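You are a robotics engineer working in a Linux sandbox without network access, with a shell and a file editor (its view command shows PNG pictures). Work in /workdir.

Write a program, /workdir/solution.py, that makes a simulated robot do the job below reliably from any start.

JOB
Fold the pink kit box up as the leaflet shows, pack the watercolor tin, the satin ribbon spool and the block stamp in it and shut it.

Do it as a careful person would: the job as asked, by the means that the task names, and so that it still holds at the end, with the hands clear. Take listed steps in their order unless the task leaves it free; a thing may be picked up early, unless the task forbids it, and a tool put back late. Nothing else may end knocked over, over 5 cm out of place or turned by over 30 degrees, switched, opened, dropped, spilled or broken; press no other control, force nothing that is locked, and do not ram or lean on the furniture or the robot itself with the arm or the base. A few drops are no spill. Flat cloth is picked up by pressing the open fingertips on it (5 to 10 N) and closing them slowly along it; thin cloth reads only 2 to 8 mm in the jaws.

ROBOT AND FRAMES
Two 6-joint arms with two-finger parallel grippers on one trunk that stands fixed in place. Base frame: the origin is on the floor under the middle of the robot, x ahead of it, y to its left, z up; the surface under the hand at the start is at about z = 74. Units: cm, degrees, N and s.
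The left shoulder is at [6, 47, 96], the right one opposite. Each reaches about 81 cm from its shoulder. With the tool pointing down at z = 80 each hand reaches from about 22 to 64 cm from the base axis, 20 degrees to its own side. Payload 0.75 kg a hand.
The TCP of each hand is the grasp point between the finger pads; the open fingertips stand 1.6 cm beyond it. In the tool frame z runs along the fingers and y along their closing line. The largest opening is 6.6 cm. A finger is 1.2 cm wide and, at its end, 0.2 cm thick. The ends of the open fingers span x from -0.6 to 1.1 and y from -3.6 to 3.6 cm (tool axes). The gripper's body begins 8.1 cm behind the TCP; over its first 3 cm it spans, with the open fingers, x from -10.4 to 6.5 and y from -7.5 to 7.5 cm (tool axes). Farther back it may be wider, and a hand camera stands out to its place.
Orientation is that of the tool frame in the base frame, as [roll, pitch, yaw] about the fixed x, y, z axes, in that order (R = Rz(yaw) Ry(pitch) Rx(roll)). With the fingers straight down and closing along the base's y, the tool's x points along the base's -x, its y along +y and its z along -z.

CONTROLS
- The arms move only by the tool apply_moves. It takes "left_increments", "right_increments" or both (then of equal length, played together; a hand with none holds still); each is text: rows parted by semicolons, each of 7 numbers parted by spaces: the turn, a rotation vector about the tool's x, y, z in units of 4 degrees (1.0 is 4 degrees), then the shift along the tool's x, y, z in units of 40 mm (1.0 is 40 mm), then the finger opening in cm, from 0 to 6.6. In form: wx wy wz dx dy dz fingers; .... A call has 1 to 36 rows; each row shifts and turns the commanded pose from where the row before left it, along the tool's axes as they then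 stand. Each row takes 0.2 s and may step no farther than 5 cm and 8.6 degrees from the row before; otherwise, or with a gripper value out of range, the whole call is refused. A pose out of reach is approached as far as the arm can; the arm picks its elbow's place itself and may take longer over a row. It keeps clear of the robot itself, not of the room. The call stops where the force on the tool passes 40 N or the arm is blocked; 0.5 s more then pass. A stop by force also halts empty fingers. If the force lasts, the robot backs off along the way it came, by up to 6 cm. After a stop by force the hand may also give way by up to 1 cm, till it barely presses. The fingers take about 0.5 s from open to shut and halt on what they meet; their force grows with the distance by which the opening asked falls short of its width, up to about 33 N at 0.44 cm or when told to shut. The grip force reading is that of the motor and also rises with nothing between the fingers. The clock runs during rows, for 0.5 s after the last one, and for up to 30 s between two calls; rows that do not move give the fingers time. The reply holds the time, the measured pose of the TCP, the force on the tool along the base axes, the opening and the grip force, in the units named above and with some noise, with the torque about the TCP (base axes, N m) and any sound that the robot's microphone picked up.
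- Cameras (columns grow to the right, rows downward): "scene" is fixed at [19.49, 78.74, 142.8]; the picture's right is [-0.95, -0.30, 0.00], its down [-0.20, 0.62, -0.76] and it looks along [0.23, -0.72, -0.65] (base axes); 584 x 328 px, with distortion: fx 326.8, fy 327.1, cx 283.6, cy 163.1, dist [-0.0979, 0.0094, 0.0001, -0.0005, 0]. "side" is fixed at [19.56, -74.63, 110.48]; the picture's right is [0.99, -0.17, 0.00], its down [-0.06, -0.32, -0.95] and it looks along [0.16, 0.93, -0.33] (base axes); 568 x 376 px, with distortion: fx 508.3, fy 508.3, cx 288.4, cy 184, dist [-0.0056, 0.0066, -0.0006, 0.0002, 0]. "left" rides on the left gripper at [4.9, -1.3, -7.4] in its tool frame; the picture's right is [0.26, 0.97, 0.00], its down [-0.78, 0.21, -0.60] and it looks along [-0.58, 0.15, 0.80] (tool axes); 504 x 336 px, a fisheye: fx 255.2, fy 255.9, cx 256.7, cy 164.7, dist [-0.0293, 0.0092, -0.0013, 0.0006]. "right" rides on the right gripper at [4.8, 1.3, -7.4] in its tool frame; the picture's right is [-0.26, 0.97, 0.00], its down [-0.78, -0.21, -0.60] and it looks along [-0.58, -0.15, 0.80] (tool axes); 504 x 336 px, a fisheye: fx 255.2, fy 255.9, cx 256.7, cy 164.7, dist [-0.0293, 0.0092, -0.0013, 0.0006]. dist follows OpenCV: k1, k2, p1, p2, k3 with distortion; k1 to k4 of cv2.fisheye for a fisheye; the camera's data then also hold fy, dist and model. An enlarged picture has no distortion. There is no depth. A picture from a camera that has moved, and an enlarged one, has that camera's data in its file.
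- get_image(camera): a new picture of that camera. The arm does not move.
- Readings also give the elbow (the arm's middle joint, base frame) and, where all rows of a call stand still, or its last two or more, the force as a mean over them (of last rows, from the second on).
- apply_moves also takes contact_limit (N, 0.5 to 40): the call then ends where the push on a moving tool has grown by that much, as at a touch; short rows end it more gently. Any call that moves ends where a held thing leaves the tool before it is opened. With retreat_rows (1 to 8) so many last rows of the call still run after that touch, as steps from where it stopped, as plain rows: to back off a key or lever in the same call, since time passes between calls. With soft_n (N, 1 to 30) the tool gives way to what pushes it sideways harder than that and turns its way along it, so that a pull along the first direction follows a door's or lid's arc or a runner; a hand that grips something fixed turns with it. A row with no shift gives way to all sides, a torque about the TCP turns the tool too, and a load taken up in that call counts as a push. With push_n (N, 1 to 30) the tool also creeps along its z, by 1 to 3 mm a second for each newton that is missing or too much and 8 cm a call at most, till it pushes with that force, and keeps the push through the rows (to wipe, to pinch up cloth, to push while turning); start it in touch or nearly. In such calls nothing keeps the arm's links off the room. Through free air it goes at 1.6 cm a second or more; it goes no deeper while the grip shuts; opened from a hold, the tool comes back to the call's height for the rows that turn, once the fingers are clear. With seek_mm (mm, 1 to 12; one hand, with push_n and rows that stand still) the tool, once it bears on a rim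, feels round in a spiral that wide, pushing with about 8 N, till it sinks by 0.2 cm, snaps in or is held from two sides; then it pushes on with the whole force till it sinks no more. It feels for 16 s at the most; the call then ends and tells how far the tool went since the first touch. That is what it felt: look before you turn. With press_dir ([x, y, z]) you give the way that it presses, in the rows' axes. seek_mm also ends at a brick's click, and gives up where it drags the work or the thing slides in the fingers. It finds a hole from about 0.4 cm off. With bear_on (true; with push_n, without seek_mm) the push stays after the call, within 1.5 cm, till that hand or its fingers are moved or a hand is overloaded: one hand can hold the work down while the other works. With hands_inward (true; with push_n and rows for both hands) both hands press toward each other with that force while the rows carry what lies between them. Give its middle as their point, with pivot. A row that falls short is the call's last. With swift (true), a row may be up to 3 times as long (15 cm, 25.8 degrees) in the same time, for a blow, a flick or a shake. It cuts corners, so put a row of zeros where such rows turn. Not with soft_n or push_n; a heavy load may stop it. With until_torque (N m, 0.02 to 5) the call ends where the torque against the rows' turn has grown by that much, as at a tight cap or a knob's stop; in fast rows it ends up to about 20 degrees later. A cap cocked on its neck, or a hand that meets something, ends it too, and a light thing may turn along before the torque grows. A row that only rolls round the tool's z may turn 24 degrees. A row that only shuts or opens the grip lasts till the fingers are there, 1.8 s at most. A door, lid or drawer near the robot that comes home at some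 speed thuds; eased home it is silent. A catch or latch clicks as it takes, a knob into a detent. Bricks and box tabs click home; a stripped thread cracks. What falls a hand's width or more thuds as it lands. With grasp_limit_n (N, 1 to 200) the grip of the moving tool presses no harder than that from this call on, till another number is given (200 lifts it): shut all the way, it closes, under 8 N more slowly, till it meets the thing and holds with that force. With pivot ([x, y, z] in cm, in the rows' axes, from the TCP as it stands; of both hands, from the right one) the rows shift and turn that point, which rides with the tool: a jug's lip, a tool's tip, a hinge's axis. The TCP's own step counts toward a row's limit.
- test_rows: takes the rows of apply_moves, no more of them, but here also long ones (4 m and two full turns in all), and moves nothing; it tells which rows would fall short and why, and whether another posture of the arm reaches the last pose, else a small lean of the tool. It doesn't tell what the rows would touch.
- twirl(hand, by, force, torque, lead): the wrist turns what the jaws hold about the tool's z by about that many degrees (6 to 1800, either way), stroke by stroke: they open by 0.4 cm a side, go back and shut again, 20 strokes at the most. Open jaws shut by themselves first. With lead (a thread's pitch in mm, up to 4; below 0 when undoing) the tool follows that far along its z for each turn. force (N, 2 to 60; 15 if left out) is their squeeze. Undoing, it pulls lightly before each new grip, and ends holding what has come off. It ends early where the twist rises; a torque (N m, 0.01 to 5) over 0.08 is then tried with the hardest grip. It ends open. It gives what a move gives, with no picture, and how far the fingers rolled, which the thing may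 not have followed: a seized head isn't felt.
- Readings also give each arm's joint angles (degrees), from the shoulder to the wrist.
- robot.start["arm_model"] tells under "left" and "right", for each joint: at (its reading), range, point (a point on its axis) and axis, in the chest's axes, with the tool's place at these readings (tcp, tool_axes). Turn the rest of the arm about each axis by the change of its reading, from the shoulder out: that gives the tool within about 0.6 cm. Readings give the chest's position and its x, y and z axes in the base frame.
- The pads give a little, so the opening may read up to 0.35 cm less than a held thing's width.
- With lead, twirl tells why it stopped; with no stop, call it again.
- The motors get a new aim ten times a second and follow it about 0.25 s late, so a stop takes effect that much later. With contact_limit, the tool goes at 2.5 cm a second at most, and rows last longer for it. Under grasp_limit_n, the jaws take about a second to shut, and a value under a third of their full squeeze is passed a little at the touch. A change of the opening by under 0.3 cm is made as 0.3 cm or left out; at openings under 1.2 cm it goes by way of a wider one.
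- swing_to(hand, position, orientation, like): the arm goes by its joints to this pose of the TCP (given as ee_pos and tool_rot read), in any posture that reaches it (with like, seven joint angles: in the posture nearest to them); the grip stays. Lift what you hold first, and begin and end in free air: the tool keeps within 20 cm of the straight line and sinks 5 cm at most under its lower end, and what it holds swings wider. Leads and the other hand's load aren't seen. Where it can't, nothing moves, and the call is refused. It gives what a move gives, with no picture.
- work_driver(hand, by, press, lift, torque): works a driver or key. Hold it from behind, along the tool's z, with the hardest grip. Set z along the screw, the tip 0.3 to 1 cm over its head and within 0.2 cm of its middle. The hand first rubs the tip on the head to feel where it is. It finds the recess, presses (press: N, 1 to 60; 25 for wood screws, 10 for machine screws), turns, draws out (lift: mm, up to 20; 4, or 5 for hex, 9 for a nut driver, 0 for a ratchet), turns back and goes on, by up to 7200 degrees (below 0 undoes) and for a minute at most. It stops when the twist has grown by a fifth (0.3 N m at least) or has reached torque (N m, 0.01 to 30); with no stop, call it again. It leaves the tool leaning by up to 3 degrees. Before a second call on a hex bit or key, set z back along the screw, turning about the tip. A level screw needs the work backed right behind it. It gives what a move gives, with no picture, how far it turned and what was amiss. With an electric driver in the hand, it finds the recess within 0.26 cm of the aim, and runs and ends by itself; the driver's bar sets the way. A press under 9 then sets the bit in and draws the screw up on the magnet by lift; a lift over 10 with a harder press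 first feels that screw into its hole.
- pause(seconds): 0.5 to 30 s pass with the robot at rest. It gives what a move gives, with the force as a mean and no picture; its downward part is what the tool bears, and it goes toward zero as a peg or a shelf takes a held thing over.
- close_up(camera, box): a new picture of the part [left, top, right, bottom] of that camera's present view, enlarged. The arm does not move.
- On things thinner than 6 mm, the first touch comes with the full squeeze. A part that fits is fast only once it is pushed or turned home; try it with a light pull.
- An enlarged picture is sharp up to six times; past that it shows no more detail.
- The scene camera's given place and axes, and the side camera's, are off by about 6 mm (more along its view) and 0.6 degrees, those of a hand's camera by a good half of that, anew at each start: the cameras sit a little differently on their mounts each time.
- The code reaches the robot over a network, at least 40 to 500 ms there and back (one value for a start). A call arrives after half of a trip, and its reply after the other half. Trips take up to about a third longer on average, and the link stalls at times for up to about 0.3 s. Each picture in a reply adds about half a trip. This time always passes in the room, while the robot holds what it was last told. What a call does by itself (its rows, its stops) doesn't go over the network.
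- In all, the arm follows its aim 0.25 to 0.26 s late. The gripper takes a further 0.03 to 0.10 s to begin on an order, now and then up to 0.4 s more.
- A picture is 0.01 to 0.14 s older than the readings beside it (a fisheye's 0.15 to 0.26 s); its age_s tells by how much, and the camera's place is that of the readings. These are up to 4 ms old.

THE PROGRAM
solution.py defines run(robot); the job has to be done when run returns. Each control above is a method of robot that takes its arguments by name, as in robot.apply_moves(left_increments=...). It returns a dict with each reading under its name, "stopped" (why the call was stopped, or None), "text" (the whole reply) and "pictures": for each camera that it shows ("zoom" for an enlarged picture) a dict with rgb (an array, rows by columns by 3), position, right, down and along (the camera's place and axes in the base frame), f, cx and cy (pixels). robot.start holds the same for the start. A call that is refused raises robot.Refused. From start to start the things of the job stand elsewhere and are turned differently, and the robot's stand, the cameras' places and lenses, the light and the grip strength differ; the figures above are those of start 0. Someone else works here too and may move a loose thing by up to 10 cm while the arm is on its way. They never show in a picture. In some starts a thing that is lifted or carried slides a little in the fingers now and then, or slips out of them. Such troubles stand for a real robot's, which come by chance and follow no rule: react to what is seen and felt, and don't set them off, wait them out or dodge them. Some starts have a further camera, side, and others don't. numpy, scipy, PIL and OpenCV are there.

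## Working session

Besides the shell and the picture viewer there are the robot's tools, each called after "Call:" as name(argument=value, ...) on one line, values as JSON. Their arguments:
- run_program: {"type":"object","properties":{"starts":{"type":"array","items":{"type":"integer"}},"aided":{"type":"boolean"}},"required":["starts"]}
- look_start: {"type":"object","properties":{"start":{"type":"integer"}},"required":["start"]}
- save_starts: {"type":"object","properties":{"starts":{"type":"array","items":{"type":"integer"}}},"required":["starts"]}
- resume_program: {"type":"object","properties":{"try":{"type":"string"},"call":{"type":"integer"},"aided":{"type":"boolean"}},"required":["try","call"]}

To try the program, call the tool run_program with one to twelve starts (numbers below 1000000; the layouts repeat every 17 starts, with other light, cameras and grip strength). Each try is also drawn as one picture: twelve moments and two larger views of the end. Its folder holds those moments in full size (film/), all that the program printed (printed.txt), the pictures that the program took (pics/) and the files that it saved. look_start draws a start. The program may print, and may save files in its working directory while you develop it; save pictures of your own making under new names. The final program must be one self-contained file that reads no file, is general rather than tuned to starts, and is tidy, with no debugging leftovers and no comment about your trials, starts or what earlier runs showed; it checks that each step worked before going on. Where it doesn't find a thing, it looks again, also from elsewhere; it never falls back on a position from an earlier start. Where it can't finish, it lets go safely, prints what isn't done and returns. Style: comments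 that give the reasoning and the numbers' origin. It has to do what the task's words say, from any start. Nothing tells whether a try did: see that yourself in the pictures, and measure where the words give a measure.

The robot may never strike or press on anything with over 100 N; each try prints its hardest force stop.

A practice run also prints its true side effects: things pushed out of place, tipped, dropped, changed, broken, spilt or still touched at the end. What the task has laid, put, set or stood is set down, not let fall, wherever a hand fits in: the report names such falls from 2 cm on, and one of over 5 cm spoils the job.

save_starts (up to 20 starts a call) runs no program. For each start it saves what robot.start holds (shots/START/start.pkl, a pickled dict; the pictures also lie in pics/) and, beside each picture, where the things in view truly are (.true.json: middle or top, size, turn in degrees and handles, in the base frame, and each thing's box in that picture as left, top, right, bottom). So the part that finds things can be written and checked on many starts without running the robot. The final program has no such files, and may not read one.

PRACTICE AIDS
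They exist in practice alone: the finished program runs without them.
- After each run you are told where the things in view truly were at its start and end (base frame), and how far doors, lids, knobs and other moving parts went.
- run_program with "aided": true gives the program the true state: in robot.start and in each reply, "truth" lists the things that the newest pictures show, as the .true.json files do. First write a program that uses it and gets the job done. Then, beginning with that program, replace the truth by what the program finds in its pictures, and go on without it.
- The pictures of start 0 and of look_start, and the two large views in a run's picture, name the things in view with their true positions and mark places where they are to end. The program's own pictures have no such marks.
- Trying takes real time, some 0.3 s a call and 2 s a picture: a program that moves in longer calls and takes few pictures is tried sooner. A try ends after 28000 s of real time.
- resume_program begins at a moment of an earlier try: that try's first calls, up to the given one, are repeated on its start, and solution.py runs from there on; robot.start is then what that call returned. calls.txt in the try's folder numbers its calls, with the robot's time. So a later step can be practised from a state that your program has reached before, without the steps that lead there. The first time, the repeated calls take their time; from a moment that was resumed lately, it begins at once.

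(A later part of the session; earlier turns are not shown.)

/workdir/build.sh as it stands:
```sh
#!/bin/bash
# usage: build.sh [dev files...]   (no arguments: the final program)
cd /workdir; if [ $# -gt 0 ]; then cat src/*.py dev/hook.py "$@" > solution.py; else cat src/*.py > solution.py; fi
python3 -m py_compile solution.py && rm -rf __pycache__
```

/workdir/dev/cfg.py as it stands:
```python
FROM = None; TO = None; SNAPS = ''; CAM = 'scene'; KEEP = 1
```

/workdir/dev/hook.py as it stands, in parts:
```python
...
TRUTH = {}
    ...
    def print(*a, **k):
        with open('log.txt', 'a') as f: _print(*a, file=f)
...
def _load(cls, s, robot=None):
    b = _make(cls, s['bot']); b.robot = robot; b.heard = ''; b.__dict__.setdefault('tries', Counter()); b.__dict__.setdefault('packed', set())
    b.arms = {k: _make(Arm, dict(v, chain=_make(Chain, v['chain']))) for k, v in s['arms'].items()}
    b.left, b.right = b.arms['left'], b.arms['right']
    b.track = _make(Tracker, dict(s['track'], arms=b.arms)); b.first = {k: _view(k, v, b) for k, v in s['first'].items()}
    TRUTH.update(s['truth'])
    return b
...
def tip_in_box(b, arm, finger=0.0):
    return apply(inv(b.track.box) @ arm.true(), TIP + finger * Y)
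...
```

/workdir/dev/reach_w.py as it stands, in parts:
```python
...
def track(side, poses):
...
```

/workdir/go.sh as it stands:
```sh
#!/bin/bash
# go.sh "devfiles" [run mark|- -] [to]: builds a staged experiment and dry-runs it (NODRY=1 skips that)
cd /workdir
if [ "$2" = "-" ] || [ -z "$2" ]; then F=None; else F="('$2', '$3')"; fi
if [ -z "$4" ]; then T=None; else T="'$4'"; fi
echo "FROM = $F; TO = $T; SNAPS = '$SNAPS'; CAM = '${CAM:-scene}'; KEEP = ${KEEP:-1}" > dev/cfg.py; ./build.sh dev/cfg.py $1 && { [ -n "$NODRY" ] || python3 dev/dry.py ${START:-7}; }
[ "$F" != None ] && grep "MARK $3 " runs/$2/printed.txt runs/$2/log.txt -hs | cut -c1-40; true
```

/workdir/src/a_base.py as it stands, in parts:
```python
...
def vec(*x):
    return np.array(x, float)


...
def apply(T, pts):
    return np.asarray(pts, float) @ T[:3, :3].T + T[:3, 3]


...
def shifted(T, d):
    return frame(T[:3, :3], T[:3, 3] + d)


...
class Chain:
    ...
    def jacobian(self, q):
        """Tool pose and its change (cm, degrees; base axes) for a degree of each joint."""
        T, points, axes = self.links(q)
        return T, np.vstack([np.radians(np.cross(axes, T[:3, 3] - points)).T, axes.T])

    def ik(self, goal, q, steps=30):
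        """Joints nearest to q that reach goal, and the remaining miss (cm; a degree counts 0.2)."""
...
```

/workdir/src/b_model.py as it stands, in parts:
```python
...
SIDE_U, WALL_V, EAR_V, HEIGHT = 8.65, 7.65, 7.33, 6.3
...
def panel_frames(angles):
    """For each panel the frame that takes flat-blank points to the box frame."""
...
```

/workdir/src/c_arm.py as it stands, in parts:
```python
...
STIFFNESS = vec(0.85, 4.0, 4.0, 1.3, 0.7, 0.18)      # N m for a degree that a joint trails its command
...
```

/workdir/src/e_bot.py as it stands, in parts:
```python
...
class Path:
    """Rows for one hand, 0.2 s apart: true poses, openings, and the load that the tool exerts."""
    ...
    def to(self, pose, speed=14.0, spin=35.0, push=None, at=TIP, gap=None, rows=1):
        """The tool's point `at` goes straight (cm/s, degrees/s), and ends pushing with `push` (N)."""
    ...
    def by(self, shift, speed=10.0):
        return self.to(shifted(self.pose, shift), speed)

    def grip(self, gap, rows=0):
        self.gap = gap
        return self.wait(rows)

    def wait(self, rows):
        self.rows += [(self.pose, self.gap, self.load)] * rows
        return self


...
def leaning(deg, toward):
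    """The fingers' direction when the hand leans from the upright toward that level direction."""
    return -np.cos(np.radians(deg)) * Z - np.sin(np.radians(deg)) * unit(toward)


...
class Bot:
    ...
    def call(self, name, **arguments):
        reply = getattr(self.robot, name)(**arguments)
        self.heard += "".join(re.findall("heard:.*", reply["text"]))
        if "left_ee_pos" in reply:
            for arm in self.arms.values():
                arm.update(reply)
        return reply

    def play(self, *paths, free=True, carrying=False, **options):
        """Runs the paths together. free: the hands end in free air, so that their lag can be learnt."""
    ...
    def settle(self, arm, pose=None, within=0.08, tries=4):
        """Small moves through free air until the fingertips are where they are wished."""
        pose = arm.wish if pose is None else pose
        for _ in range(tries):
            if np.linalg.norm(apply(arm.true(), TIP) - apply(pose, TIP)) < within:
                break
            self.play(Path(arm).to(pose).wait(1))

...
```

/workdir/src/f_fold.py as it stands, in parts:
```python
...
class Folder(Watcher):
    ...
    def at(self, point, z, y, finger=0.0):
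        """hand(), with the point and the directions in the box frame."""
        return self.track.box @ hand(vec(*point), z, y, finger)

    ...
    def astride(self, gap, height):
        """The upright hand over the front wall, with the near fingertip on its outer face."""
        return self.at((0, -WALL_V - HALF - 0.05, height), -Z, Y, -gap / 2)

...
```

```bash
cd /workdir; for s in 11 14 15; do echo "== $s"; sed -n '/MARK front_ears/,$p' runs/071_start$s/log.txt | cut -c1-210 | sed 's/ tilt 0//'; done
```

```text
== 11
MARK front_ears call 211 t=372.6 box [39.9, 5.2, 74.1] 0.0 
   . raised front box [39.9, 5.2, 74.1] 0.0 sideL=90.3 frontearL=89.2 frontearR=89.4 front=82.1 rim=7.9 inner=30.4
   see[217] 0.96 [39.9, 5.2] 0.0 err [-0.15 -0.28 -0.35] frontearL=87.0 frontearR=88.4 front=43.5 rim=1.4 inner=19.0  
   [219] STOP stopped in row 32 (right hand): the held thing left the tool; the commanded pose is now th [-0.4, 1.3, 2.0] [-9.1, -11.2, 0.6]
Trouble: the tabs do not click home
   TROUBLE at call 230 box [40.1, 5.2, 74.1] 0.0 frontearL=89.6 sideR=91.2 frontearR=89.6 front=89.9 rim=69.3 inner=109.5
   left tip [0.28 5.01 0.32] gap 0.0 F [-4.4  4.  20.8] q [ 36.  39. 102.  58.  33.  75.]
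   right tip [-0.18 -7.24  8.53] gap 0.0 F [ 1.8  1.5 -5.8] q [50. 41. 71. 11. 57. 42.]
   see[242] 0.91 [39.9, 5.1] 0.0 err [-0.13 -0.3  -0.55]  !! frontearL -64 not 90, inner 123 not 109
   see[247] 0.92 [39.9, 5.1] 0.0 err [-0.13 -0.3  -0.57]  !! frontearL -64 not 90, frontearR 64 not 90, rim 64 not 69, inner 123 not 109
   . ear frontearR 2.11 box [40.4, 5.6, 74.1] 3.0 
   see[256] 0.77 [40.5, 5.6] 4.0 err [-0.13 -0.27 -0.69]  !! frontearL -67 not 90, rim 61 not 69, inner 127 not 109
   . ear frontearL 2.4 box [41.7, 7.1, 74.1] 4.0 rim=55.8 inner=65.0
   see[265] 0.69 [41.7, 7.1] 4.0 err [-0.04 -0.35 -0.13] frontearL=87.3 frontearR=88.3 front=51.9 rim=53.4 inner=62.5 !! front 88 not 52, rim 62 not 53, inner 128 not 62
   [268] STOP stopped in row 18 (right hand): the force on the tool passed its limit at 40 N (the readin [-0.9, 0.7, 2.8] [6.5, 7.4, 4.0]
Trouble: a move was stopped: stopped in row 18 (right hand): the force on the tool passed its limit at 40 N (the readings are from after the stop); the commanded pose is now the measured one
   TROUBLE at call 268 box [42.4, 7.3, 74.1] 7.0 sideL=91.5 frontearL=89.1 frontearR=89.3 front=63.3 rim=54.6
   left tip [0.21 4.88 0.3 ] gap 0.0 F [-0.9  0.7  2.8] q [ 33.  39. 102.  56.  34.  75.]
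   right tip [ 0.43 -9.    6.18] gap 3.39 F [6.5 7.4 4. ] q [51. 55. 48. -1. 74. 44.]
   see[280] 0.88 [42.4, 7.3] 7.0 err [-0.09 -0.37  0.26] frontearR=88.3? front=51.9? inner=63.7 !! frontearL 82 not 88, rim 75 not 55, inner 113 not 64
   see[285] 0.89 [42.4, 7.2] 7.0 err [-0.09 -0.33  0.25]  !! frontearL 78 not 88, frontearR 8 not 88, rim 73 not 55, inner 114 not 64
   see[291] 0.88 [40.7, 3.1] 4.0 err [-0.14 -0.3  -0.07] front=49.3 rim=47.8 inner=65.5 !! frontearL 75 not 88, frontearR 8 not 88, rim 70 not 48, inner 118 not 66
   see[297] 0.84 [40.7, 3.1] 4.0 err [-0.13 -0.3  -0.06] frontearL=88.3 front=46.7 rim=54.6 !! frontearL 73 not 88, frontearR 10 not 88, rim 72 not 55, inner 117 not 66
   [299] STOP stopped in row 7 (right hand): the force on the tool passed its limit at 40 N (the reading [-0.5, 0.8, 1.5] [-3.7, -5.8, -0.2]
Trouble: a move was stopped: stopped in row 7 (right hand): the force on the tool passed its limit at 40 N (the readings are from after the stop); the commanded pose is now the measured one
   TROUBLE at call 299 box [40.6, 2.6, 74.1] 4.0 front=42.2 rim=52.8
   left tip [-0.05 21.06  0.15] gap 0.0 F [-0.5  0.8  1.5] q [ 35.  28. 115.  -0.  28.  -3.]
   right tip [-0.72 -2.26  0.13] gap 0.0 F [-3.7 -5.8 -0.2] q [55. 55. 60. -2. 55. -2.]
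   see[311] 0.91 [40.6, 2.2] 4.0 err [-0.2  -0.25 -0.66] front=41.2 rim=50.7 inner=60.0 !! frontearL 73 not 88, frontearR 65 not 88, rim 64 not 51, inner 46 not 60
   move right r tin [ 43.51 -25.82] lean 0 -> [ 44. -30.] 0 ([44.1, -29.8, 74.8], 0.0, 0) True
   move right stamp [ 53.59 -21.53] lean 0 -> [ 53. -26.] -60 ([53.1, -25.4, 74.8], 121.0, 0) True
   see[348] 0.91 [40.6, 2.2] 4.0 err [-0.18 -0.24 -0.61]  !! frontearL 72 not 88, frontearR 65 not 88, rim 66 not 51, inner 44 not 60
   see[354] 0.93 [40.4, 4.4] 2.0 err [-0.1  -0.31 -0.22] front=40.5 rim=54.6 inner=64.2 !! frontearL 70 not 88, frontearR 26 not 88, rim 70 not 55, inner 48 not 64
   see[359] 0.93 [40.4, 4.4] 2.0 err [-0.1  -0.29 -0.25]  !! frontearL 67 not 88, frontearR 27 not 88, rim 71 not 55, inner 48 not 64
   . ear frontearR 2.24 box [40.6, 4.5, 74.1] 3.0 sideL=90.2 frontearL=100.7 sideR=92.2 frontearR=150.1 front=22.7 rim=77.1 inner=92.0
   see[368] 0.86 [40.4, 4.4] 2.0 err [-0.22 -0.29 -0.72] frontearL=86.3 frontearR=89.1 front=15.8 rim=52.8 inner=62.6 !! rim 69 not 53, inner 46 not 63
   . raised front box [40.4, 4.4, 74.1] 2.0 
   see[374] 0.90 [40.4, 4.4] 2.0 err [-0.22 -0.24 -0.79]  !! front 22 not 16, rim 12 not 53, inner 100 not 63
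   . raised front box [40.4, 4.5, 74.1] 2.0 frontearL=90.4 sideR=90.5 frontearR=90.5 front=22.1 rim=63.8 inner=75.2
   see[380] 0.93 [40.4, 4.5] 2.0 err [-0.11 -0.17 -0.31] frontearL=86.3 frontearR=89.1 front=15.8 rim=50.6 inner=61.0 !! front 22 not 16, rim 3 not 51, inner 105 not 61
Trouble: the fold front does not stay
   TROUBLE at call 380 box [40.4, 4.5, 74.1] 2.0 
   left tip [-0.04  4.92  0.29] gap 0.0 F [-1.   0.7 22.2] q [ 37.  39. 101.  57.  32.  78.]
   right tip [-0.44 -9.97 12.37] gap 6.53 F [ 8.6  8.  -4.1] q [41. 29. 92. 39. 43. 11.]
GAVE UP front_wall box [40.4, 4.6, 74.1] 2.0 
== 14
MARK front_ears call 238 t=438.0 box [40.1, 4.8, 74.1] 0.0 
   . raised front box [40.1, 4.8, 74.1] 0.0 frontearL=89.2 frontearR=89.4 front=81.7 rim=7.3 inner=27.3
   see[244] 0.94 [40.1, 4.8] 0.0 err [-0.36  0.13  0.32] frontearL=87.5 frontearR=88.4 front=43.3 rim=1.4 inner=17.7  
   [246] STOP stopped in row 13 (right hand): the held thing left the tool; the commanded pose is now th [-1.9, 2.8, 4.4] [-2.3, -2.0, 1.3]
   [256] STOP stopped in row 17 (left hand): the force on the tool passed its limit at 40 N (the reading [-2.4, 1.3, 0.6] [-10.8, -13.8, 4.4]
Trouble: a move was stopped: stopped in row 17 (left hand): the force on the tool passed its limit at 40 N (the readings are from after the stop); the commanded pose is now the measured one
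   TROUBLE at call 256 box [40.1, 4.8, 74.2] 0.0 frontearL=89.6 sideR=91.2 frontearR=89.6 front=88.8 rim=92.7 inner=57.6
   left tip [0.06 4.85 0.37] gap 0.0 F [-2.4  1.3  0.6] q [ 38.  38. 102.  56.  30.  79.]
   right tip [ 0.6  -6.62  3.73] gap 2.37 F [-10.8 -13.8   4.4] q [53. 55. 53. -3. 70. 54.]
   see[270] 0.85 [40.2, 4.9] 0.0 err [-0.32  0.1   0.29] frontearL=87.7 frontearR=88.3? front=51.7 rim=57.1 inner=37.2 !! frontearL -49 not 88, rim 77 not 57, inner 15 not 37
   see[275] 0.83 [40.2, 4.9] 0.0 err [-0.35  0.11  0.27]  !! frontearL -49 not 88, frontearR 104 not 88, rim 78 not 57, inner 15 not 37
   . ear frontearL 2.21 box [44.5, 7.1, 74.1] 27.0 sideL=91.9 frontearL=88.6
   see[286] 0.87 [44.5, 7.1] 27.0 err [-0.35  0.03 -0.1 ]  !! frontearR 104 not 88, rim 76 not 57, inner 15 not 37
Trouble: the right hand cannot reach [51.6 -6.9 80.9]
   TROUBLE at call 286 box [44.5, 7.1, 74.1] 27.0 
   left tip [-0.63  4.87  0.29] gap 0.0 F [ 2.1  4.8 22.4] q [ 35.  38. 103.  56.  29.  78.]
   right tip [-16.06  -4.64   8.58] gap 5.57 F [-0.6  0.5 -6.9] q [ 51.  26. 105.  40.  30. -72.]
   see[298] 0.95 [44.0, 7.0] 27.0 err [-0.33  0.09 -0.06]  !! frontearL 69 not 89, rim 77 not 57, inner 16 not 37
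   see[303] 0.89 [44.0, 7.0] 27.0 err [-0.34  0.08 -0.07] front=47.0 !! frontearL 68 not 88, frontearR 97 not 88, rim 76 not 58, inner 17 not 37
   see[309] 0.88 [41.9, 4.6] 8.0 err [-0.41  0.03 -0.05] front=40.3 !! frontearL 68 not 88, frontearR 96 not 88, rim 76 not 57, inner 17 not 37
   see[315] 0.86 [41.9, 4.6] 8.0 err [-0.41  0.   -0.05]  !! frontearL 68 not 88, rim 76 not 57, inner 17 not 37
   see[321] 0.93 [41.2, 4.8] 3.0 err [-0.39  0.04  0.39]  !! frontearL 68 not 88, rim 75 not 57, inner 17 not 37
   see[326] 0.95 [41.2, 4.8] 3.0 err [-0.4   0.05  0.38]  !! frontearL 68 not 88, rim 75 not 57, inner 17 not 37
   . ear frontearL 2.24 box [41.3, 4.8, 74.1] 4.0 sideL=93.6 frontearL=152.0 front=12.1 rim=86.6 inner=48.0
   see[336] 0.88 [41.3, 4.8] 4.0 err [-0.36  0.02 -0.41] sideL=88.5 frontearL=90.1 front=14.3 rim=56.3 inner=33.8 !! rim 71 not 56, inner 17 not 34
   . raised front box [41.3, 4.8, 74.1] 4.0 sideR=90.5 front=18.2 rim=58.2
   see[342] 0.74 [41.3, 4.8] 4.0 err [-0.37  0.04 -0.45]  !! front 28 not 18, rim 6 not 58, inner 40 not 34
   . raised front box [41.3, 4.8, 74.1] 4.0 front=20.5
   see[348] 0.78 [41.3, 4.8] 3.0 err [-0.37  0.    0.56]  !! front 32 not 20, rim 7 not 59, inner 71 not 34
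Trouble: the fold front does not stay
   TROUBLE at call 348 box [41.3, 4.8, 74.1] 3.0 
   left tip [0.03 5.18 0.32] gap 0.0 F [-0.4  2.4 20.8] q [ 37.  39. 102.  55.  28.  82.]
   right tip [  0.02 -13.34  14.98] gap 6.5 F [10.3  7.6 -3.9] q [36. 26. 91. 37. 50. 12.]
   see[360] 0.95 [41.3, 4.8] 4.0 err [-0.45  0.07 -0.51]  !! rim 39 not 59, inner 55 not 34
   see[365] 0.87 [41.3, 4.8] 4.0 err [-0.41  0.09 -0.43]  !! rim 39 not 59, inner 54 not 34
   . raised front box [41.3, 4.8, 74.1] 3.0 front=25.5 rim=61.3 inner=34.5
   see[373] 0.81 [41.3, 4.8] 3.0 err [-0.42  0.06  0.51] front=23.0 !! front 34 not 23, rim 6 not 61, inner 77 not 34
Trouble: the tabs do not click home
   TROUBLE at call 380 box [41.9, 5.3, 74.1] 6.0 sideL=90.0 front=14.0 rim=67.7 inner=36.9
   left tip [0.32 5.31 0.29] gap 0.0 F [-1.1  1.7 21.9] q [ 37.  39. 102.  57.  28.  80.]
   right tip [-0.07 -7.17  8.35] gap 0.0 F [ 0.9  0.7 -6.5] q [48. 44. 65. 10. 61. 41.]
GAVE UP front_wall box [41.8, 5.3, 74.2] 6.0 
== 15
MARK front_ears call 207 t=355.8 box [40.9, 4.8, 74.1] -3.0 
   . raised front box [40.9, 4.8, 74.1] -3.0 frontearR=89.4 front=80.2 rim=7.7 inner=29.2
   see[213] 0.98 [40.9, 4.8] -3.0 err [-0.64  0.01 -0.27] frontearR=88.3 front=42.4 rim=1.4 inner=18.6  
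Trouble: the tabs do not click home
   TROUBLE at call 223 box [40.9, 4.7, 74.1] -4.0 sideL=91.2 sideR=91.2 frontearR=89.6 front=89.9 rim=69.4 inner=109.1
   left tip [-0.31  5.01  0.34] gap 0.0 F [-1.6  1.2 22.7] q [36. 40. 99. 54. 33. 72.]
   right tip [-0.02 -7.42  8.16] gap 0.0 F [ 0.1 -0.2 -6.1] q [49. 40. 73.  9. 54. 45.]
   see[235] 0.83 [40.8, 4.7] -4.0 err [-0.7   0.05  0.51] frontearR=88.3 front=51.4 rim=48.4 inner=64.4 !! frontearR 4 not 88, rim 68 not 48, inner 101 not 64
   spot[237] spool 0.90 [-0.67  0.06  0.  ] [33.2, -20.2, 74.8]
   spot[239] spool 0.92 [-0.67  0.06  0.  ] [33.2, -20.2, 74.8]
   move right spool [ 32.53 -20.14] lean 0 -> [ 47. -24.] -30 ([47.9, -23.9, 74.8], 68.0, 0) True
   spot[251] spool 0.88 [-0.63  0.17 -0.  ] [47.9, -23.9, 74.8]
   see[256] 0.85 [40.8, 4.7] -4.0 err [-0.72  0.04  0.44]  !! frontearR 4 not 88, rim 67 not 48, inner 104 not 64
   . ear frontearR 2.13 box [41.2, 4.9, 74.1] -2.0 sideL=90.3 sideR=93.1 frontearR=149.3 front=18.7 rim=63.0 inner=81.5
   see[267] 0.70 [40.8, 4.7] -4.0 err [-0.71  0.02  0.23] sideR=91.9 frontearR=87.7 front=15.6 rim=41.7 inner=56.6 !! front 48 not 16, rim 67 not 42, inner 104 not 57
Trouble: the tabs do not click home
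   TROUBLE at call 276 box [40.8, 4.6, 74.1] -4.0 front=12.0 rim=46.0 inner=61.1
   left tip [-0.01  4.92  0.33] gap 0.0 F [-0.7  0.3 20.3] q [36. 41. 98. 52. 34. 72.]
   right tip [-0.04 -7.28  8.42] gap 0.0 F [-0.5  0.2 -5.7] q [50. 40. 73.  9. 54. 46.]
   see[290] 0.87 [40.5, 4.7] -4.0 err [-0.67  0.06  0.3 ]  !! frontearL 62 not 89, rim 31 not 46, inner 76 not 61
   see[295] 0.90 [40.5, 4.7] -4.0 err [-0.67  0.05  0.32]  !! frontearL 62 not 89, frontearR 3 not 88, rim 33 not 46, inner 75 not 61
   see[301] 0.92 [40.7, 5.1] -2.0 err [-0.69 -0.02  0.57]  !! frontearL 62 not 89, frontearR 2 not 88, rim 35 not 46, inner 75 not 61
   see[306] 0.92 [40.7, 5.1] -2.0 err [-0.71 -0.03  0.49]  !! frontearL 62 not 89, frontearR 2 not 88, rim 35 not 46, inner 73 not 61
   . ear frontearR 2.16 box [41.4, 5.2, 74.1] 2.0 sideR=83.2 frontearR=172.0 backearR=-44.0 rim=56.3 inner=73.7
   see[315] 0.88 [41.6, 5.1] 3.0 err [-0.67  0.06  0.16] sideR=82.1 frontearR=102.0 backearR=-35.7 rim=37.5 inner=51.1 !! frontearL 45 not 89, rim 27 not 38, inner 68 not 51
   [317] STOP stopped in row 6 (right hand): the held thing left the tool; the commanded pose is now the [0.7, 0.4, 1.6] [-2.6, -2.1, 0.8]
   . ear frontearL 2.24 box [44.0, 6.0, 74.1] 17.0 sideL=82.8 frontearL=172.0 backearL=-40.6 sideR=84.1 rim=46.7 inner=64.6
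   see[323] 0.95 [44.1, 6.0] 17.0 err [-0.76  0.02  0.53] frontearL=102.3 rim=44.8 inner=62.9 !! rim 37 not 45, inner 70 not 63
   . raised front box [44.1, 6.0, 74.1] 17.0 
   see[329] 0.85 [44.1, 6.0] 17.0 err [-0.76  0.04  0.55]  !! rim 7 not 45, inner 98 not 63
   . raised front box [44.0, 6.0, 74.1] 17.0 front=20.4 rim=48.0 inner=65.0
   see[335] 0.84 [44.0, 5.9] 18.0 err [-0.65  0.14 -0.4 ] front=15.2 rim=47.1 !! rim 3 not 47, inner 106 not 64
Trouble: the fold front does not stay
   TROUBLE at call 335 box [44.0, 5.9, 74.1] 18.0 
   left tip [-0.48  5.17  0.35] gap 0.0 F [ 1.4  1.8 13.9] q [35. 40. 99. 53. 33. 72.]
   right tip [ 0.1  -9.88 12.64] gap 6.47 F [13.7 10.  -3.5] q [36. 46. 59. 34. 66.  5.]
   see[347] 0.96 [43.7, 6.0] 18.0 err [-0.67  0.02 -0.37]  !! rim 38 not 47, inner 74 not 64
   see[352] 0.97 [43.7, 6.0] 18.0 err [-0.66  0.02 -0.37]  !! frontearR 96 not 102, rim 41 not 47, inner 71 not 64
   see[358] 0.94 [41.3, 4.4] 5.0 err [-0.63  0.07 -0.26] sideL=83.5 frontearL=97.0 inner=64.3 !! frontearL 103 not 97, frontearR 94 not 102, inner 70 not 64
   see[364] 0.95 [41.3, 4.4] 5.0 err [-0.65  0.05 -0.27]  !! frontearL 103 not 97, frontearR 95 not 102
   see[370] 0.94 [41.2, 4.7] 2.0 err [-0.64  0.03  0.19]  !! frontearL 103 not 97, frontearR 95 not 102
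   see[375] 0.97 [41.2, 4.7] 2.0 err [-0.64  0.02  0.16]  !! frontearL 103 not 97, frontearR 95 not 102
   . raised front box [41.3, 4.7, 74.1] 2.0 
   see[383] 0.85 [41.3, 4.7] 2.0 err [-0.7  -0.04  0.19]  !! front 26 not 16, rim 6 not 47, inner 91 not 64
   . raised front box [41.3, 4.6, 74.1] 2.0 front=21.5 rim=48.0 inner=65.1
   see[389] 0.84 [41.3, 4.6] 2.0 err [-0.71  0.11  0.1 ] front=16.1 rim=44.6 inner=62.0 !! rim 3 not 45, inner 100 not 62
Trouble: the fold front does not stay
   TROUBLE at call 389 box [41.3, 4.6, 74.1] 2.0 
   left tip [-0.13  4.94  0.33] gap 0.0 F [-1.7  1.2 21.9] q [ 37.  40. 100.  55.  30.  75.]
   right tip [-0.01 -9.91 13.09] gap 6.58 F [ 9.6  8.6 -3.4] q [40. 29. 89. 36. 44. 12.]
GAVE UP front_wall box [41.5, 4.6, 74.2] 2.0 
```

```bash
cd /workdir; for s in 1 3 6 7 10; do echo "== $s"; sed -n '/MARK front_ears/,/MARK front_wall/p' runs/071_start$s/log.txt | cut -c1-130 | sed 's/ tilt 0//' | grep -v "see\[\|raised"; done; grep -h "Trouble\|STOP" runs/071_start{1,3,6,7,10}/log.txt | cut -c1-150; sed -n 243,258p runs/071_start14/calls.txt | cut -c1-100
```

```text
== 1
MARK front_ears call 242 t=421.9 box [40.2, 5.8, 74.1] -1.0 
Trouble: the tabs do not click home
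   TROUBLE at call 256 box [40.1, 5.7, 74.1] -2.0 sideR=91.2 frontearR=89.6 front=89.9 rim=69.3 inner=109.2
   left tip [-0.09  4.93  0.3 ] gap 0.0 F [-0.6  0.5 22.6] q [ 35.  39. 101.  54.  34.  79.]
   right tip [ 0.08 -7.18  8.46] gap 0.0 F [ 1.   2.2 -5.6] q [50. 43. 68. 10. 58. 41.]
   . ear frontearL 2.33 box [41.9, 7.9, 74.1] -2.0 rim=53.3 inner=64.6
Trouble: the right hand cannot reach [42.2  1.3 78.2]
   TROUBLE at call 284 box [41.9, 7.8, 74.1] -2.0 frontearL=90.0 frontearR=90.0 front=90.4 rim=58.8 inner=61.5
   left tip [-0.4   4.17  0.31] gap 0.0 F [-0.2  7.8 24.7] q [ 33.  39. 101.  53.  35.  79.]
   right tip [ 0.18 -6.9   4.9 ] gap 3.1 F [ 2.8 -4.9 -6.2] q [ 41.  45.  89.  85.  36. -32.]
   [329] STOP stopped in row 3 (right hand): the held thing left the tool; the commanded pose is now the [-1.1, 1.2, 2.7] [-2.4, -
   [338] heard: click, click
MARK front_wall call 339 t=678.1 box [40.5, 4.5, 74.2] 1.0 frontearL=89.6 frontearR=89.6 front=89.6 rim=80.1 inner=99.2
== 3
MARK front_ears call 213 t=371.6 box [39.5, 5.2, 74.1] 0.0 
   [224] heard: click, click
MARK front_wall call 230 t=426.4 box [39.5, 5.2, 74.2] 0.0 sideL=90.1 frontearL=89.6 sideR=91.2 frontearR=89.6 front=89.6 r
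== 6
MARK front_ears call 288 t=599.4 box [39.0, 4.8, 74.1] 1.0 
   [296] STOP stopped in row 12 (right hand): the held thing left the tool; the commanded pose is now th [-1.7, 1.9, 3.6] [-1.3, -
   [297] STOP stopped in row 20 (right hand): the held thing left the tool; the commanded pose is now th [-2.2, 3.3, 3.4] [5.1, 6.
Trouble: the tabs do not click home
   TROUBLE at call 310 box [39.0, 4.5, 74.1] -1.0 sideR=91.1 front=48.9 rim=58.0 inner=43.1
   left tip [0.28 4.7  0.33] gap 0.0 F [-1.8  1.5 20.3] q [ 37.  39. 102.  57.  34.  81.]
   right tip [ 0.02 -7.17  8.15] gap 0.0 F [ 0.9  0.8 -7.1] q [50. 43. 69.  8. 62. 41.]
   [337] heard: click, click
MARK front_wall call 340 t=784.2 box [39.2, 4.3, 74.2] -1.0 frontearR=89.6 front=89.6 rim=83.0 inner=96.3
== 7
MARK front_ears call 213 t=427.0 box [39.9, 4.8, 74.1] 2.0 
   [231] heard: click, click
MARK front_wall call 232 t=492.1 box [39.8, 4.6, 74.2] 1.0 frontearL=89.6 sideR=91.2 frontearR=89.6 front=89.6 rim=86.9 inn
== 10
MARK front_ears call 214 t=390.1 box [39.6, 4.7, 74.1] 1.0 
   [222] STOP stopped in row 15 (right hand): the held thing left the tool; the commanded pose is now th [0.6, -0.9, 2.6] [0.3, 0.
   [236] heard: click, click
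MARK front_wall call 237 t=460.8 box [39.2, 4.5, 74.2] -1.0 frontearL=89.6 sideR=91.2 frontearR=89.6 front=89.6 rim=88.8 in
Trouble: the tabs do not click home
Trouble: the right hand cannot reach [42.2  1.3 78.2]
   [329] STOP stopped in row 3 (right hand): the held thing left the tool; the commanded pose is now the [-1.1, 1.2, 2.7] [-2.4, -1.5, 0.7]
Trouble: the fold sideR does not stay
   [296] STOP stopped in row 12 (right hand): the held thing left the tool; the commanded pose is now th [-1.7, 1.9, 3.6] [-1.3, -0.9, 1.9]
   [297] STOP stopped in row 20 (right hand): the held thing left the tool; the commanded pose is now th [-2.2, 3.3, 3.4] [5.1, 6.8, 0.9]
Trouble: the tabs do not click home
   [476] STOP stopped in row 6 (right hand): the held thing left the tool; the commanded pose is now the [-0.6, -1.4, -0.2] [-4.2, -0.8, 0.0]
Trouble: the fold backearL does not stay
   [222] STOP stopped in row 15 (right hand): the held thing left the tool; the commanded pose is now th [0.6, -0.9, 2.6] [0.3, 0.8, 2.0]
Trouble: the fold wingL does not stay
243 458.3 s close_up
244 458.7 s get_image
245 467.3 s apply_moves
246 471.2 s apply_moves
247 476.1 s apply_moves
248 478.8 s apply_moves
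249 480.3 s apply_moves
250 483.1 s apply_moves
251 484.6 s apply_moves
252 487.4 s apply_moves
253 488.9 s apply_moves
254 491.7 s apply_moves
255 493.2 s apply_moves
256 497.2 s apply_moves
257 497.4 s close_up
258 497.8 s get_image
```

```bash
cd /workdir; ls runs/071_start15/s | grep trouble | head -5; ls runs/071_start11/s | grep trouble | head -2;  ls runs/071_start1/s | grep trouble | head -2
cat >> dev/hook.py <<'E'
def restore_at(cls, robot, run, pkl):
    s = _pk.load(open(_gl.glob('/workdir/runs/%s/s/%s*.pkl' % (run, pkl))[0], 'rb'))[2]
    s['first'] = _pk.load(open(_gl.glob('/workdir/runs/%s/st_*.pkl' % run)[0], 'rb'))['first']
    return _load(cls, s, robot)
def wall(b, label):
    f, r, i = (TRUTH[n]['now'] for n in ('front', 'rim', 'inner'))
    tab = apply(panel_frames(dict(b.track.angles, front=f, rim=r, inner=i))['inner'], (0, -20.87, 0))
    print('   %-10s %.1f %.1f %.1f tab' % (label, f, r, i), tab[1:], 'tip', tip_in_box(b, b.right), 'gap', b.right.opening, 'Fz', b.right.force[2])
E
cat > dev/z2.py <<'E'
def run(robot):
    b = restore_at(Dev, robot, '071_start15', '224'); arm = b.right
    def go(label, p, **k):
        b.play(p, free=False, **k); wall(b, label); return 'click' in b.heard
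    for v in (-7.0, -6.8):
        pose = b.at((0, v, HEIGHT + 0.3), leaning(15, -Y), Y)
        b.play(Path(arm).to(shifted(pose, 1.5 * Z)).to(shifted(pose, 0.5 * Z), 3).wait(2)); b.settle(arm); wall(b, 'above')
        for f in (8, 16, 24):
            if go('press %d' % f, Path(arm).to(shifted(pose, -0.2 * Z), 2, push=-f * Z, rows=4).wait(2)): return
        b.play(Path(arm).to(pose, rows=2).by(2 * Z))
    b.play(Path(arm).to(b.astride(2.4, 8), gap=2.4).to(b.astride(2.4, 1.2), 6).wait(1), free=False); wall(b, 'astride')
    for gap in (1.4, 1.1, 0.8, 0.5, 1.3):
        if go('sq %.1f' % gap, Path(arm).to(b.astride(1.0, 1.2), 2, gap=gap, rows=3).wait(2)): return
        if go('  down', Path(arm).to(b.astride(1.0, 0.8), 2, push=-12 * Z, rows=3).wait(2)): return
        if go('  open', Path(arm).grip(2.0, 3).to(b.astride(1.6, 1.2), 2, rows=2)): return
E
NODRY=1 ./go.sh "dev/z1.py dev/z2.py" - -
```

```text
224_trouble_scene.pkl
224_trouble_scene.png
225_trouble_right.pkl
225_trouble_right.png
226_trouble_left.pkl
231_trouble_scene.pkl
231_trouble_scene.png
257_trouble_scene.pkl
257_trouble_scene.png
```

Call:
resume_program(try="071_start15", call=223, aided=true)

```text
start 15: the program ran to its end; ended at 463 s after 34 calls; force stops 0; side effects: kit box is still touched; kit box inner is still touched; picture: runs/072_start15/film.png
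truly, at the start (base frame, cm): pink kit box middle [46.7, 5.1, 74.1], turned -16.0 degrees; watercolor tin middle [39.5, -32.2, 74.8], turned -132.0 degrees; pink kit box inside top [46.7, 5.3, 74.3], turned -16.0 degrees; satin ribbon spool middle [33.2, -20.2, 74.8], turned 98.0 degrees; block stamp middle [57.4, -24.3, 74.8], turned 31.0 degrees; pink kit box left side middle [35.3, 8.4, 74.1], turned to -0.0 degrees (shut 90.0, open 0.0); pink kit box left front ear middle [32.5, -1.4, 74.1], turned to -0.0 degrees (shut 90.0, open 0.0); pink kit box left back ear middle [38.2, 18.3, 74.1], turned to 0.0 degrees (shut 90.0, open 0.0); pink kit box front wall middle [43.6, -5.3, 74.1], turned to -0.0 degrees (shut 90.0, open 0.0); pink kit box wall top middle [42.7, -8.6, 74.1], turned to -0.0 degrees (shut 90.0, open 0.0); pink kit box back wall middle [49.7, 15.5, 74.1], turned to -0.0 degrees (shut 90.0, open 0.0); pink kit box inner wall middle [41.7, -11.9, 74.1], turned to -0.0 degrees (shut 90.0, open 0.0); pink kit box right side middle [58.0, 1.8, 74.1], turned to -0.0 degrees (shut 90.0, open 0.0); pink kit box right front ear middle [55.1, -8.0, 74.1], turned to -0.0 degrees (shut 90.0, open 0.0); pink kit box left lid wing middle [42.5, 28.7, 74.1], turned to 0.0 degrees (shut 90.0, open 0.0); pink kit box lid middle [52.6, 25.4, 74.1], turned to 0.0 degrees (shut 90.0, open 0.0)
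truly, at the end (base frame, cm): pink kit box middle [41.1, 5.2, 74.1], turned -3.0 degrees; watercolor tin middle [39.5, -32.2, 74.8], turned -132.0 degrees; pink kit box inside top [41.1, 5.3, 74.3], turned -3.0 degrees; satin ribbon spool middle [33.2, -20.2, 74.8], turned 98.0 degrees; block stamp middle [57.4, -24.3, 74.8], turned 31.0 degrees; pink kit box front wall middle [40.7, -2.5, 77.3], turned to 89.7 degrees (shut 90.0, open 0.0); pink kit box inner wall middle [40.7, -1.8, 77.5], turned to 100.0 degrees (shut 90.0, open 0.0); pink kit box wall top middle [40.7, -2.2, 80.5], turned to 80.3 degrees (shut 90.0, open 0.0); pink kit box back wall middle [41.6, 16.0, 74.2], turned to 0.0 degrees (shut 90.0, open 0.0); pink kit box left front ear middle [35.1, -1.9, 77.2], turned to 89.6 degrees (shut 90.0, open 0.0); pink kit box right front ear middle [46.4, -2.4, 77.2], turned to 89.6 degrees (shut 90.0, open 0.0); pink kit box left side middle [32.5, 5.6, 77.3], turned to 91.1 degrees (shut 90.0, open 0.0); pink kit box right side middle [49.7, 4.7, 77.3], turned to 91.2 degrees (shut 90.0, open 0.0); pink kit box left back ear middle [31.1, 15.2, 77.3], turned to -41.4 degrees (shut 90.0, open 0.0); pink kit box right back ear middle [52.1, 14.1, 77.3], turned to -41.7 degrees (shut 90.0, open 0.0); pink kit box lid middle [42.2, 26.3, 74.2], turned to -0.0 degrees (shut 90.0, open 0.0)
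truly, parts that move: pink kit box left side turns from 90 (shut) to 0 (open) degrees: -0 at the start, -0 to 160 on the way, 91.1 at the end; pink kit box left front ear turns from 90 (shut) to 0 (open) degrees: -0 at the start, -74.6 to 154.1 on the way, 89.6 at the end; pink kit box left back ear turns from 90 (shut) to 0 (open) degrees: 0 at the start, -74.5 to 0 on the way, -41.4 at the end; pink kit box front wall turns from 90 (shut) to 0 (open) degrees: -0 at the start, -0.1 to 90.4 on the way, 89.7 at the end; pink kit box wall top turns from 90 (shut) to 0 (open) degrees: -0 at the start, -0 to 93.5 on the way, 80.3 at the end; pink kit box back wall turns from 90 (shut) to 0 (open) degrees: -0 at the start, -0.1 to 5.3 on the way, 0 at the end; pink kit box inner wall turns from 90 (shut) to 0 (open) degrees: -0 at the start, -0 to 111 on the way, 100 at the end; pink kit box right side turns from 90 (shut) to 0 (open) degrees: -0 at the start, -0 to 160.6 on the way, 91.2 at the end
```

```bash
cd /workdir; cat runs/072_start15/log.txt | cut -c1-170
```

```text
   above      89.9 69.4 109.0 tab [-6.85  0.29] tip [-0.03 -6.91  7.29] gap 0.0 Fz 1.2
   press 8    90.4 68.8 109.5 tab [-6.84  0.29] tip [-0.09 -6.97  6.54] gap 0.0 Fz 16.8
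   press 16   89.8 69.7 108.7 tab [-6.85  0.29] tip [-0.09 -7.04  6.53] gap 0.0 Fz 20.9
   press 24   89.8 69.8 108.5 tab [-6.84  0.29] tip [-0.1  -7.05  6.53] gap 0.0 Fz 28.6
   above      89.9 69.4 108.7 tab [-6.82  0.29] tip [ 0.02 -6.78  7.07] gap 0.0 Fz 2.1
   press 8    89.9 69.6 108.6 tab [-6.83  0.29] tip [-0.16 -6.96  6.54] gap 0.0 Fz 15.7
   press 16   89.8 69.7 108.4 tab [-6.82  0.29] tip [-0.17 -6.98  6.54] gap 0.0 Fz 21.5
   press 24   89.8 69.9 108.2 tab [-6.81  0.29] tip [-0.17 -6.98  6.53] gap 0.0 Fz 31.7
   astride    89.8 69.5 108.5 tab [-6.81  0.29] tip [-0.13 -6.59  1.39] gap 2.41 Fz 3.1
   [243] STOP stopped in row 5 (right hand): the held thing left the tool; the commanded pose is now the [1.2, -0.4, 1.1] [1.0, 0.5, 1.2]
   sq 1.4     89.7 69.9 105.9 tab [-6.56  0.3 ] tip [-0.19 -6.78  2.62] gap 1.34 Fz -9.1
     down     89.7 69.9 105.9 tab [-6.56  0.3 ] tip [-0.32 -7.03  1.34] gap 1.29 Fz 5.5
     open     89.7 69.8 105.9 tab [-6.55  0.3 ] tip [ 0.23 -6.71  2.11] gap 1.99 Fz -6.4
   [247] STOP stopped in row 5 (right hand): the held thing left the tool; the commanded pose is now the [1.3, -0.7, 0.4] [-2.8, -3.3, -0.2]
   sq 1.1     89.9 69.4 109.1 tab [-6.86  0.29] tip [ 0.51 -6.91  2.85] gap 1.09 Fz -6.7
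     down     89.9 69.4 109.1 tab [-6.86  0.29] tip [-0.24 -6.96  1.19] gap 1.15 Fz 3.5
     open     89.9 69.4 109.1 tab [-6.86  0.29] tip [ 0.42 -6.53  2.49] gap 2.04 Fz -5.0
   sq 0.8     90.0 69.9 110.1 tab [-7.02  0.28] tip [ 0.58 -6.78  2.89] gap 0.87 Fz -9.1
     down     89.7 78.9 101.4 tab [-7.03  0.18] tip [ 0.54 -6.81  2.43] gap 0.9 Fz 15.3
     open     89.7 78.8 100.4 tab [-6.91  0.18] tip [ 0.43 -6.66  2.35] gap 1.99 Fz -6.7
   sq 0.5     89.7 78.8 101.5 tab [-7.03  0.18] tip [ 0.58 -6.73  2.77] gap 0.87 Fz -2.2
     down     89.7 79.3 101.0 tab [-7.03  0.18] tip [ 0.56 -6.75  2.64] gap 0.87 Fz 17.6
     open     89.7 79.0 100.2 tab [-6.91  0.18] tip [ 0.29 -6.57  2.33] gap 1.96 Fz -5.0
   sq 1.3     89.7 79.0 100.2 tab [-6.91  0.18] tip [ 0.5  -6.59  3.17] gap 1.29 Fz -4.9
   [258] heard: click, click
     down     89.7 80.3 100.0 tab [-7.02  0.17] tip [-0.23 -6.95  1.31] gap 1.32 Fz 3.9
```

```bash
cd /workdir; python3 - <<'E'
import pickle, numpy as np
np.set_printoptions(precision=2,suppress=True,linewidth=200)
for run,marks in (('071_start10',['front_ears','front_wall','back_ears']),('071_start6',['front_ears','front_wall','back_ears']),('071_start1',['front_ears','front_wall','back_ears']),('071_start3',['front_ears'])):
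    for m in marks:
        d=pickle.load(open(f'runs/{run}/st_{m}.pkl','rb'))
        for s,a in d['arms'].items(): print(run,m,s[0],'db',a['lag'][:6],'cmd',a['lag'][6:12],'sag',a['lag'][12:17])
E
ls runs/071_start14; grep -n "stopped\|left the" runs/071_start14/printed.txt | head -3
```

```text
071_start10 front_ears l db [0.1  0.66 0.19 0.12 0.09 0.14] cmd [ 0.06 -0.24  1.08 -1.14 -0.56  0.23] sag [ 0.14  0.21  0.73  0.74 -0.2 ]
071_start10 front_ears r db [0.11 0.72 0.43 0.03 0.21 0.03] cmd [ 0.34  0.09  0.65  0.08 -1.17  0.28] sag [ 0.13  0.07  0.98  0.42 -0.21]
071_start10 front_wall l db [0.1  0.65 0.19 0.12 0.09 0.14] cmd [-0.   -0.45  0.64 -0.78 -0.38  0.44] sag [ 0.14  0.2   0.67  0.72 -0.2 ]
071_start10 front_wall r db [0.12 0.74 0.43 0.06 0.2  0.08] cmd [ 0.08 -0.14  0.22 -0.38 -0.38 -0.22] sag [ 0.13  0.06  0.84  0.41 -0.19]
071_start10 back_ears l db [0.1  0.66 0.2  0.13 0.1  0.13] cmd [-0.06 -0.4   0.61 -0.7  -0.32  0.33] sag [ 0.14  0.18  0.65  0.61 -0.2 ]
071_start10 back_ears r db [0.12 0.74 0.42 0.06 0.2  0.09] cmd [ 0.23 -0.15 -0.01 -0.04 -0.95  0.31] sag [ 0.13  0.05  0.78  0.43 -0.27]
071_start6 front_ears l db [0.06 0.74 0.29 0.11 0.2  0.11] cmd [ 0.09 -0.04  0.45 -0.8  -0.23 -0.04] sag [ 0.16  0.01  0.01  0.42 -0.11]
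071_start6 front_ears r db [0.12 0.75 0.37 0.09 0.22 0.12] cmd [ 0.07  0.17  0.65  0.94 -0.58 -0.12] sag [0.15 0.18 0.35 0.58 0.  ]
071_start6 front_wall l db [0.06 0.73 0.3  0.14 0.22 0.13] cmd [ 0.44 -0.45  0.41 -0.7  -0.32 -0.45] sag [ 0.16  0.04 -0.23  0.34 -0.09]
071_start6 front_wall r db [0.12 0.81 0.36 0.1  0.21 0.13] cmd [ 0.04  0.25  0.34  0.54 -0.3  -0.32] sag [ 0.16  0.17  0.38  0.63 -0.12]
071_start6 back_ears l db [0.06 0.74 0.31 0.14 0.21 0.13] cmd [ 0.42 -0.39  0.29 -0.58 -0.32 -0.36] sag [ 0.17  0.01 -0.14  0.57 -0.07]
071_start6 back_ears r db [0.12 0.8  0.34 0.11 0.19 0.11] cmd [ 0.06  0.3   0.5   0.59 -0.26 -0.34] sag [ 0.16  0.19  0.31  0.47 -0.27]
071_start1 front_ears l db [0.08 0.68 0.26 0.15 0.25 0.13] cmd [-0.02  0.06  1.1  -1.26 -1.03  0.04] sag [ 0.21  0.14  0.65 -0.29 -0.49]
071_start1 front_ears r db [0.07 0.77 0.26 0.09 0.14 0.09] cmd [ 0.09  0.08  0.85  1.01 -0.78  0.01] sag [ 0.13  0.07  0.55  0.33 -0.37]
071_start1 front_wall l db [0.08 0.71 0.27 0.17 0.23 0.17] cmd [ 0.38 -0.38  0.74 -1.08 -1.07  0.18] sag [ 0.21  0.11  0.44 -0.18 -0.69]
071_start1 front_wall r db [0.09 0.83 0.28 0.07 0.12 0.05] cmd [ 0.2   0.31  0.09  0.5  -0.6  -0.17] sag [ 0.12  0.06  0.46  0.34 -0.66]
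071_start1 back_ears l db [0.09 0.71 0.27 0.17 0.24 0.17] cmd [ 0.19 -0.27  0.73 -0.95 -0.74  0.21] sag [ 0.22  0.12  0.38 -0.17 -0.72]
071_start1 back_ears r db [0.09 0.83 0.25 0.07 0.09 0.05] cmd [ 0.08  0.02  0.19  0.27 -0.31  0.47] sag [ 0.12  0.06  0.45  0.42 -0.69]
071_start3 front_ears l db [0.09 0.66 0.34 0.14 0.13 0.21] cmd [ 0.   -0.05  0.74 -0.96 -0.59  0.08] sag [0.17 0.08 0.68 0.81 0.06]
071_start3 front_ears r db [0.1  0.85 0.42 0.07 0.13 0.15] cmd [ 0.07  0.01  0.84  0.99 -0.98  0.18] sag [ 0.16  0.08  0.29  0.15 -0.09]
calls.txt
film
film.png
log.txt
pics
printed.txt
s
solution.py
st_break_creases.pkl
st_front_ears.pkl
st_look_round.pkl
st_make_ready.pkl
st_sides.pkl
```

```bash
cd /workdir; cat > dev/z2.py <<'E'
_c2 = Bot.call
def _call2(self, name, **kw):
    r = _c2(self, name, **kw)
    if 'left_force' in r:
        out = []
        for s, a in self.arms.items():
            W = np.r_[r[s + '_force'], np.array(r[s + '_wrist_torque']) * 100]
            give = a.chain.jacobian(a.q)[1].T @ (W * vec(1, 1, 1, *[np.pi / 180] * 3)) * 0.573 / STIFFNESS
            qc = a.chain.ik(a.cmd, a.q, 6)[0]
            out.append('%s q-qc %s give %s rest %s' % (s[0], (a.q - qc)[:5], give[:5], (a.q - qc - give)[:5]))
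        print('  ', self.ncall, out[1], 'z %.2f' % self.right.read[2, 3]); 
        if r.get('stopped') or name == 'pause' or self.ncall % 6 == 0: print('      ', out[0])
    return r
Bot.call = _call2
def run(robot):
    b = restore_at(Dev, robot, '071_start15', '224'); arm = b.right
    def go(label, p, **k):
        b.play(p, free=False, **k); wall(b, label); return 'click' in b.heard
    b.play(Path(arm).by(3 * Z).wait(1)); b.play(Path(arm).by(-2 * Z).wait(1))
    b.play(Path(arm).to(b.astride(2.4, 8), gap=2.4).to(b.astride(2.4, 1.2), 6).wait(1), free=False); wall(b, 'astride')
    for gap in (1.4, 1.1):
        if go('sq %.1f' % gap, Path(arm).to(b.astride(1.0, 1.2), 2, gap=gap, rows=3).wait(2)): return
        b.call('pause', seconds=0.5)
        if go('  open', Path(arm).grip(2.0, 3).to(b.astride(1.6, 1.2), 2, rows=2)): return
    b.play(Path(arm).grip(3, 2).by(8 * Z).wait(1), free=False); b.play(Path(arm).by(-2 * Z).wait(1), free=False)
E
NODRY=1 ./go.sh "dev/z1.py dev/z2.py" - -
```

```text
(no output)
```

Call:
resume_program(try="071_start15", call=223, aided=true)

```text
start 15: the program ran to its end; ended at 429 s after 12 calls; force stops 0; side effects: kit box is still touched; picture: runs/073_start15/film.png
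truly, at the start (base frame, cm): pink kit box middle [46.7, 5.1, 74.1], turned -16.0 degrees; watercolor tin middle [39.5, -32.2, 74.8], turned -132.0 degrees; pink kit box inside top [46.7, 5.3, 74.3], turned -16.0 degrees; satin ribbon spool middle [33.2, -20.2, 74.8], turned 98.0 degrees; block stamp middle [57.4, -24.3, 74.8], turned 31.0 degrees; pink kit box left side middle [35.3, 8.4, 74.1], turned to -0.0 degrees (shut 90.0, open 0.0); pink kit box left front ear middle [32.5, -1.4, 74.1], turned to -0.0 degrees (shut 90.0, open 0.0); pink kit box left back ear middle [38.2, 18.3, 74.1], turned to 0.0 degrees (shut 90.0, open 0.0); pink kit box front wall middle [43.6, -5.3, 74.1], turned to -0.0 degrees (shut 90.0, open 0.0); pink kit box wall top middle [42.7, -8.6, 74.1], turned to -0.0 degrees (shut 90.0, open 0.0); pink kit box back wall middle [49.7, 15.5, 74.1], turned to -0.0 degrees (shut 90.0, open 0.0); pink kit box inner wall middle [41.7, -11.9, 74.1], turned to -0.0 degrees (shut 90.0, open 0.0); pink kit box right side middle [58.0, 1.8, 74.1], turned to -0.0 degrees (shut 90.0, open 0.0); pink kit box right front ear middle [55.1, -8.0, 74.1], turned to -0.0 degrees (shut 90.0, open 0.0); pink kit box left lid wing middle [42.5, 28.7, 74.1], turned to 0.0 degrees (shut 90.0, open 0.0); pink kit box lid middle [52.6, 25.4, 74.1], turned to 0.0 degrees (shut 90.0, open 0.0)
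truly, at the end (base frame, cm): pink kit box middle [41.1, 5.0, 74.1], turned -3.0 degrees; watercolor tin middle [39.5, -32.2, 74.8], turned -132.0 degrees; pink kit box inside top [41.1, 5.2, 74.3], turned -3.0 degrees; satin ribbon spool middle [33.2, -20.2, 74.8], turned 98.0 degrees; block stamp middle [57.4, -24.3, 74.8], turned 31.0 degrees; pink kit box inner wall middle [40.7, -3.4, 80.5], turned to 64.5 degrees (shut 90.0, open 0.0); pink kit box back wall middle [41.7, 15.8, 74.1], turned to 0.0 degrees (shut 90.0, open 0.0); pink kit box wall top middle [40.5, -6.5, 79.4], turned to 49.7 degrees (shut 90.0, open 0.0); pink kit box front wall middle [40.6, -4.6, 76.6], turned to 51.5 degrees (shut 90.0, open 0.0); pink kit box right front ear middle [46.4, -2.7, 77.2], turned to 88.2 degrees (shut 90.0, open 0.0); pink kit box left front ear middle [35.1, -2.1, 77.2], turned to 89.2 degrees (shut 90.0, open 0.0); pink kit box left side middle [32.5, 5.5, 77.3], turned to 91.1 degrees (shut 90.0, open 0.0); pink kit box left back ear middle [31.1, 15.1, 77.3], turned to -41.4 degrees (shut 90.0, open 0.0); pink kit box right side middle [49.7, 4.6, 77.3], turned to 91.1 degrees (shut 90.0, open 0.0); pink kit box right back ear middle [52.1, 14.0, 77.3], turned to -41.7 degrees (shut 90.0, open 0.0); pink kit box lid middle [42.2, 26.1, 74.2], turned to -0.0 degrees (shut 90.0, open 0.0)
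truly, parts that move: pink kit box left side turns from 90 (shut) to 0 (open) degrees: -0 at the start, -0 to 91.2 on the way, 91.1 at the end; pink kit box left front ear turns from 90 (shut) to 0 (open) degrees: -0 at the start, -0 to 89.6 on the way, 89.2 at the end; pink kit box left back ear turns from 90 (shut) to 0 (open) degrees: 0 at the start, -41.5 to 0 on the way, -41.4 at the end; pink kit box front wall turns from 90 (shut) to 0 (open) degrees: -0 at the start, -0 to 89.9 on the way, 51.5 at the end; pink kit box wall top turns from 90 (shut) to 0 (open) degrees: -0 at the start, -0 to 71.7 on the way, 49.7 at the end; pink kit box back wall turns from 90 (shut) to 0 (open) degrees: -0 at the start, -0 to -0 on the way, 0 at the end; pink kit box inner wall turns from 90 (shut) to 0 (open) degrees: -0 at the start, -0 to 109.1 on the way, 64.5 at the end; pink kit box right side turns from 90 (shut) to 0 (open) degrees: -0 at the start, -0 to 91.2 on the way, 91.1 at the end
```

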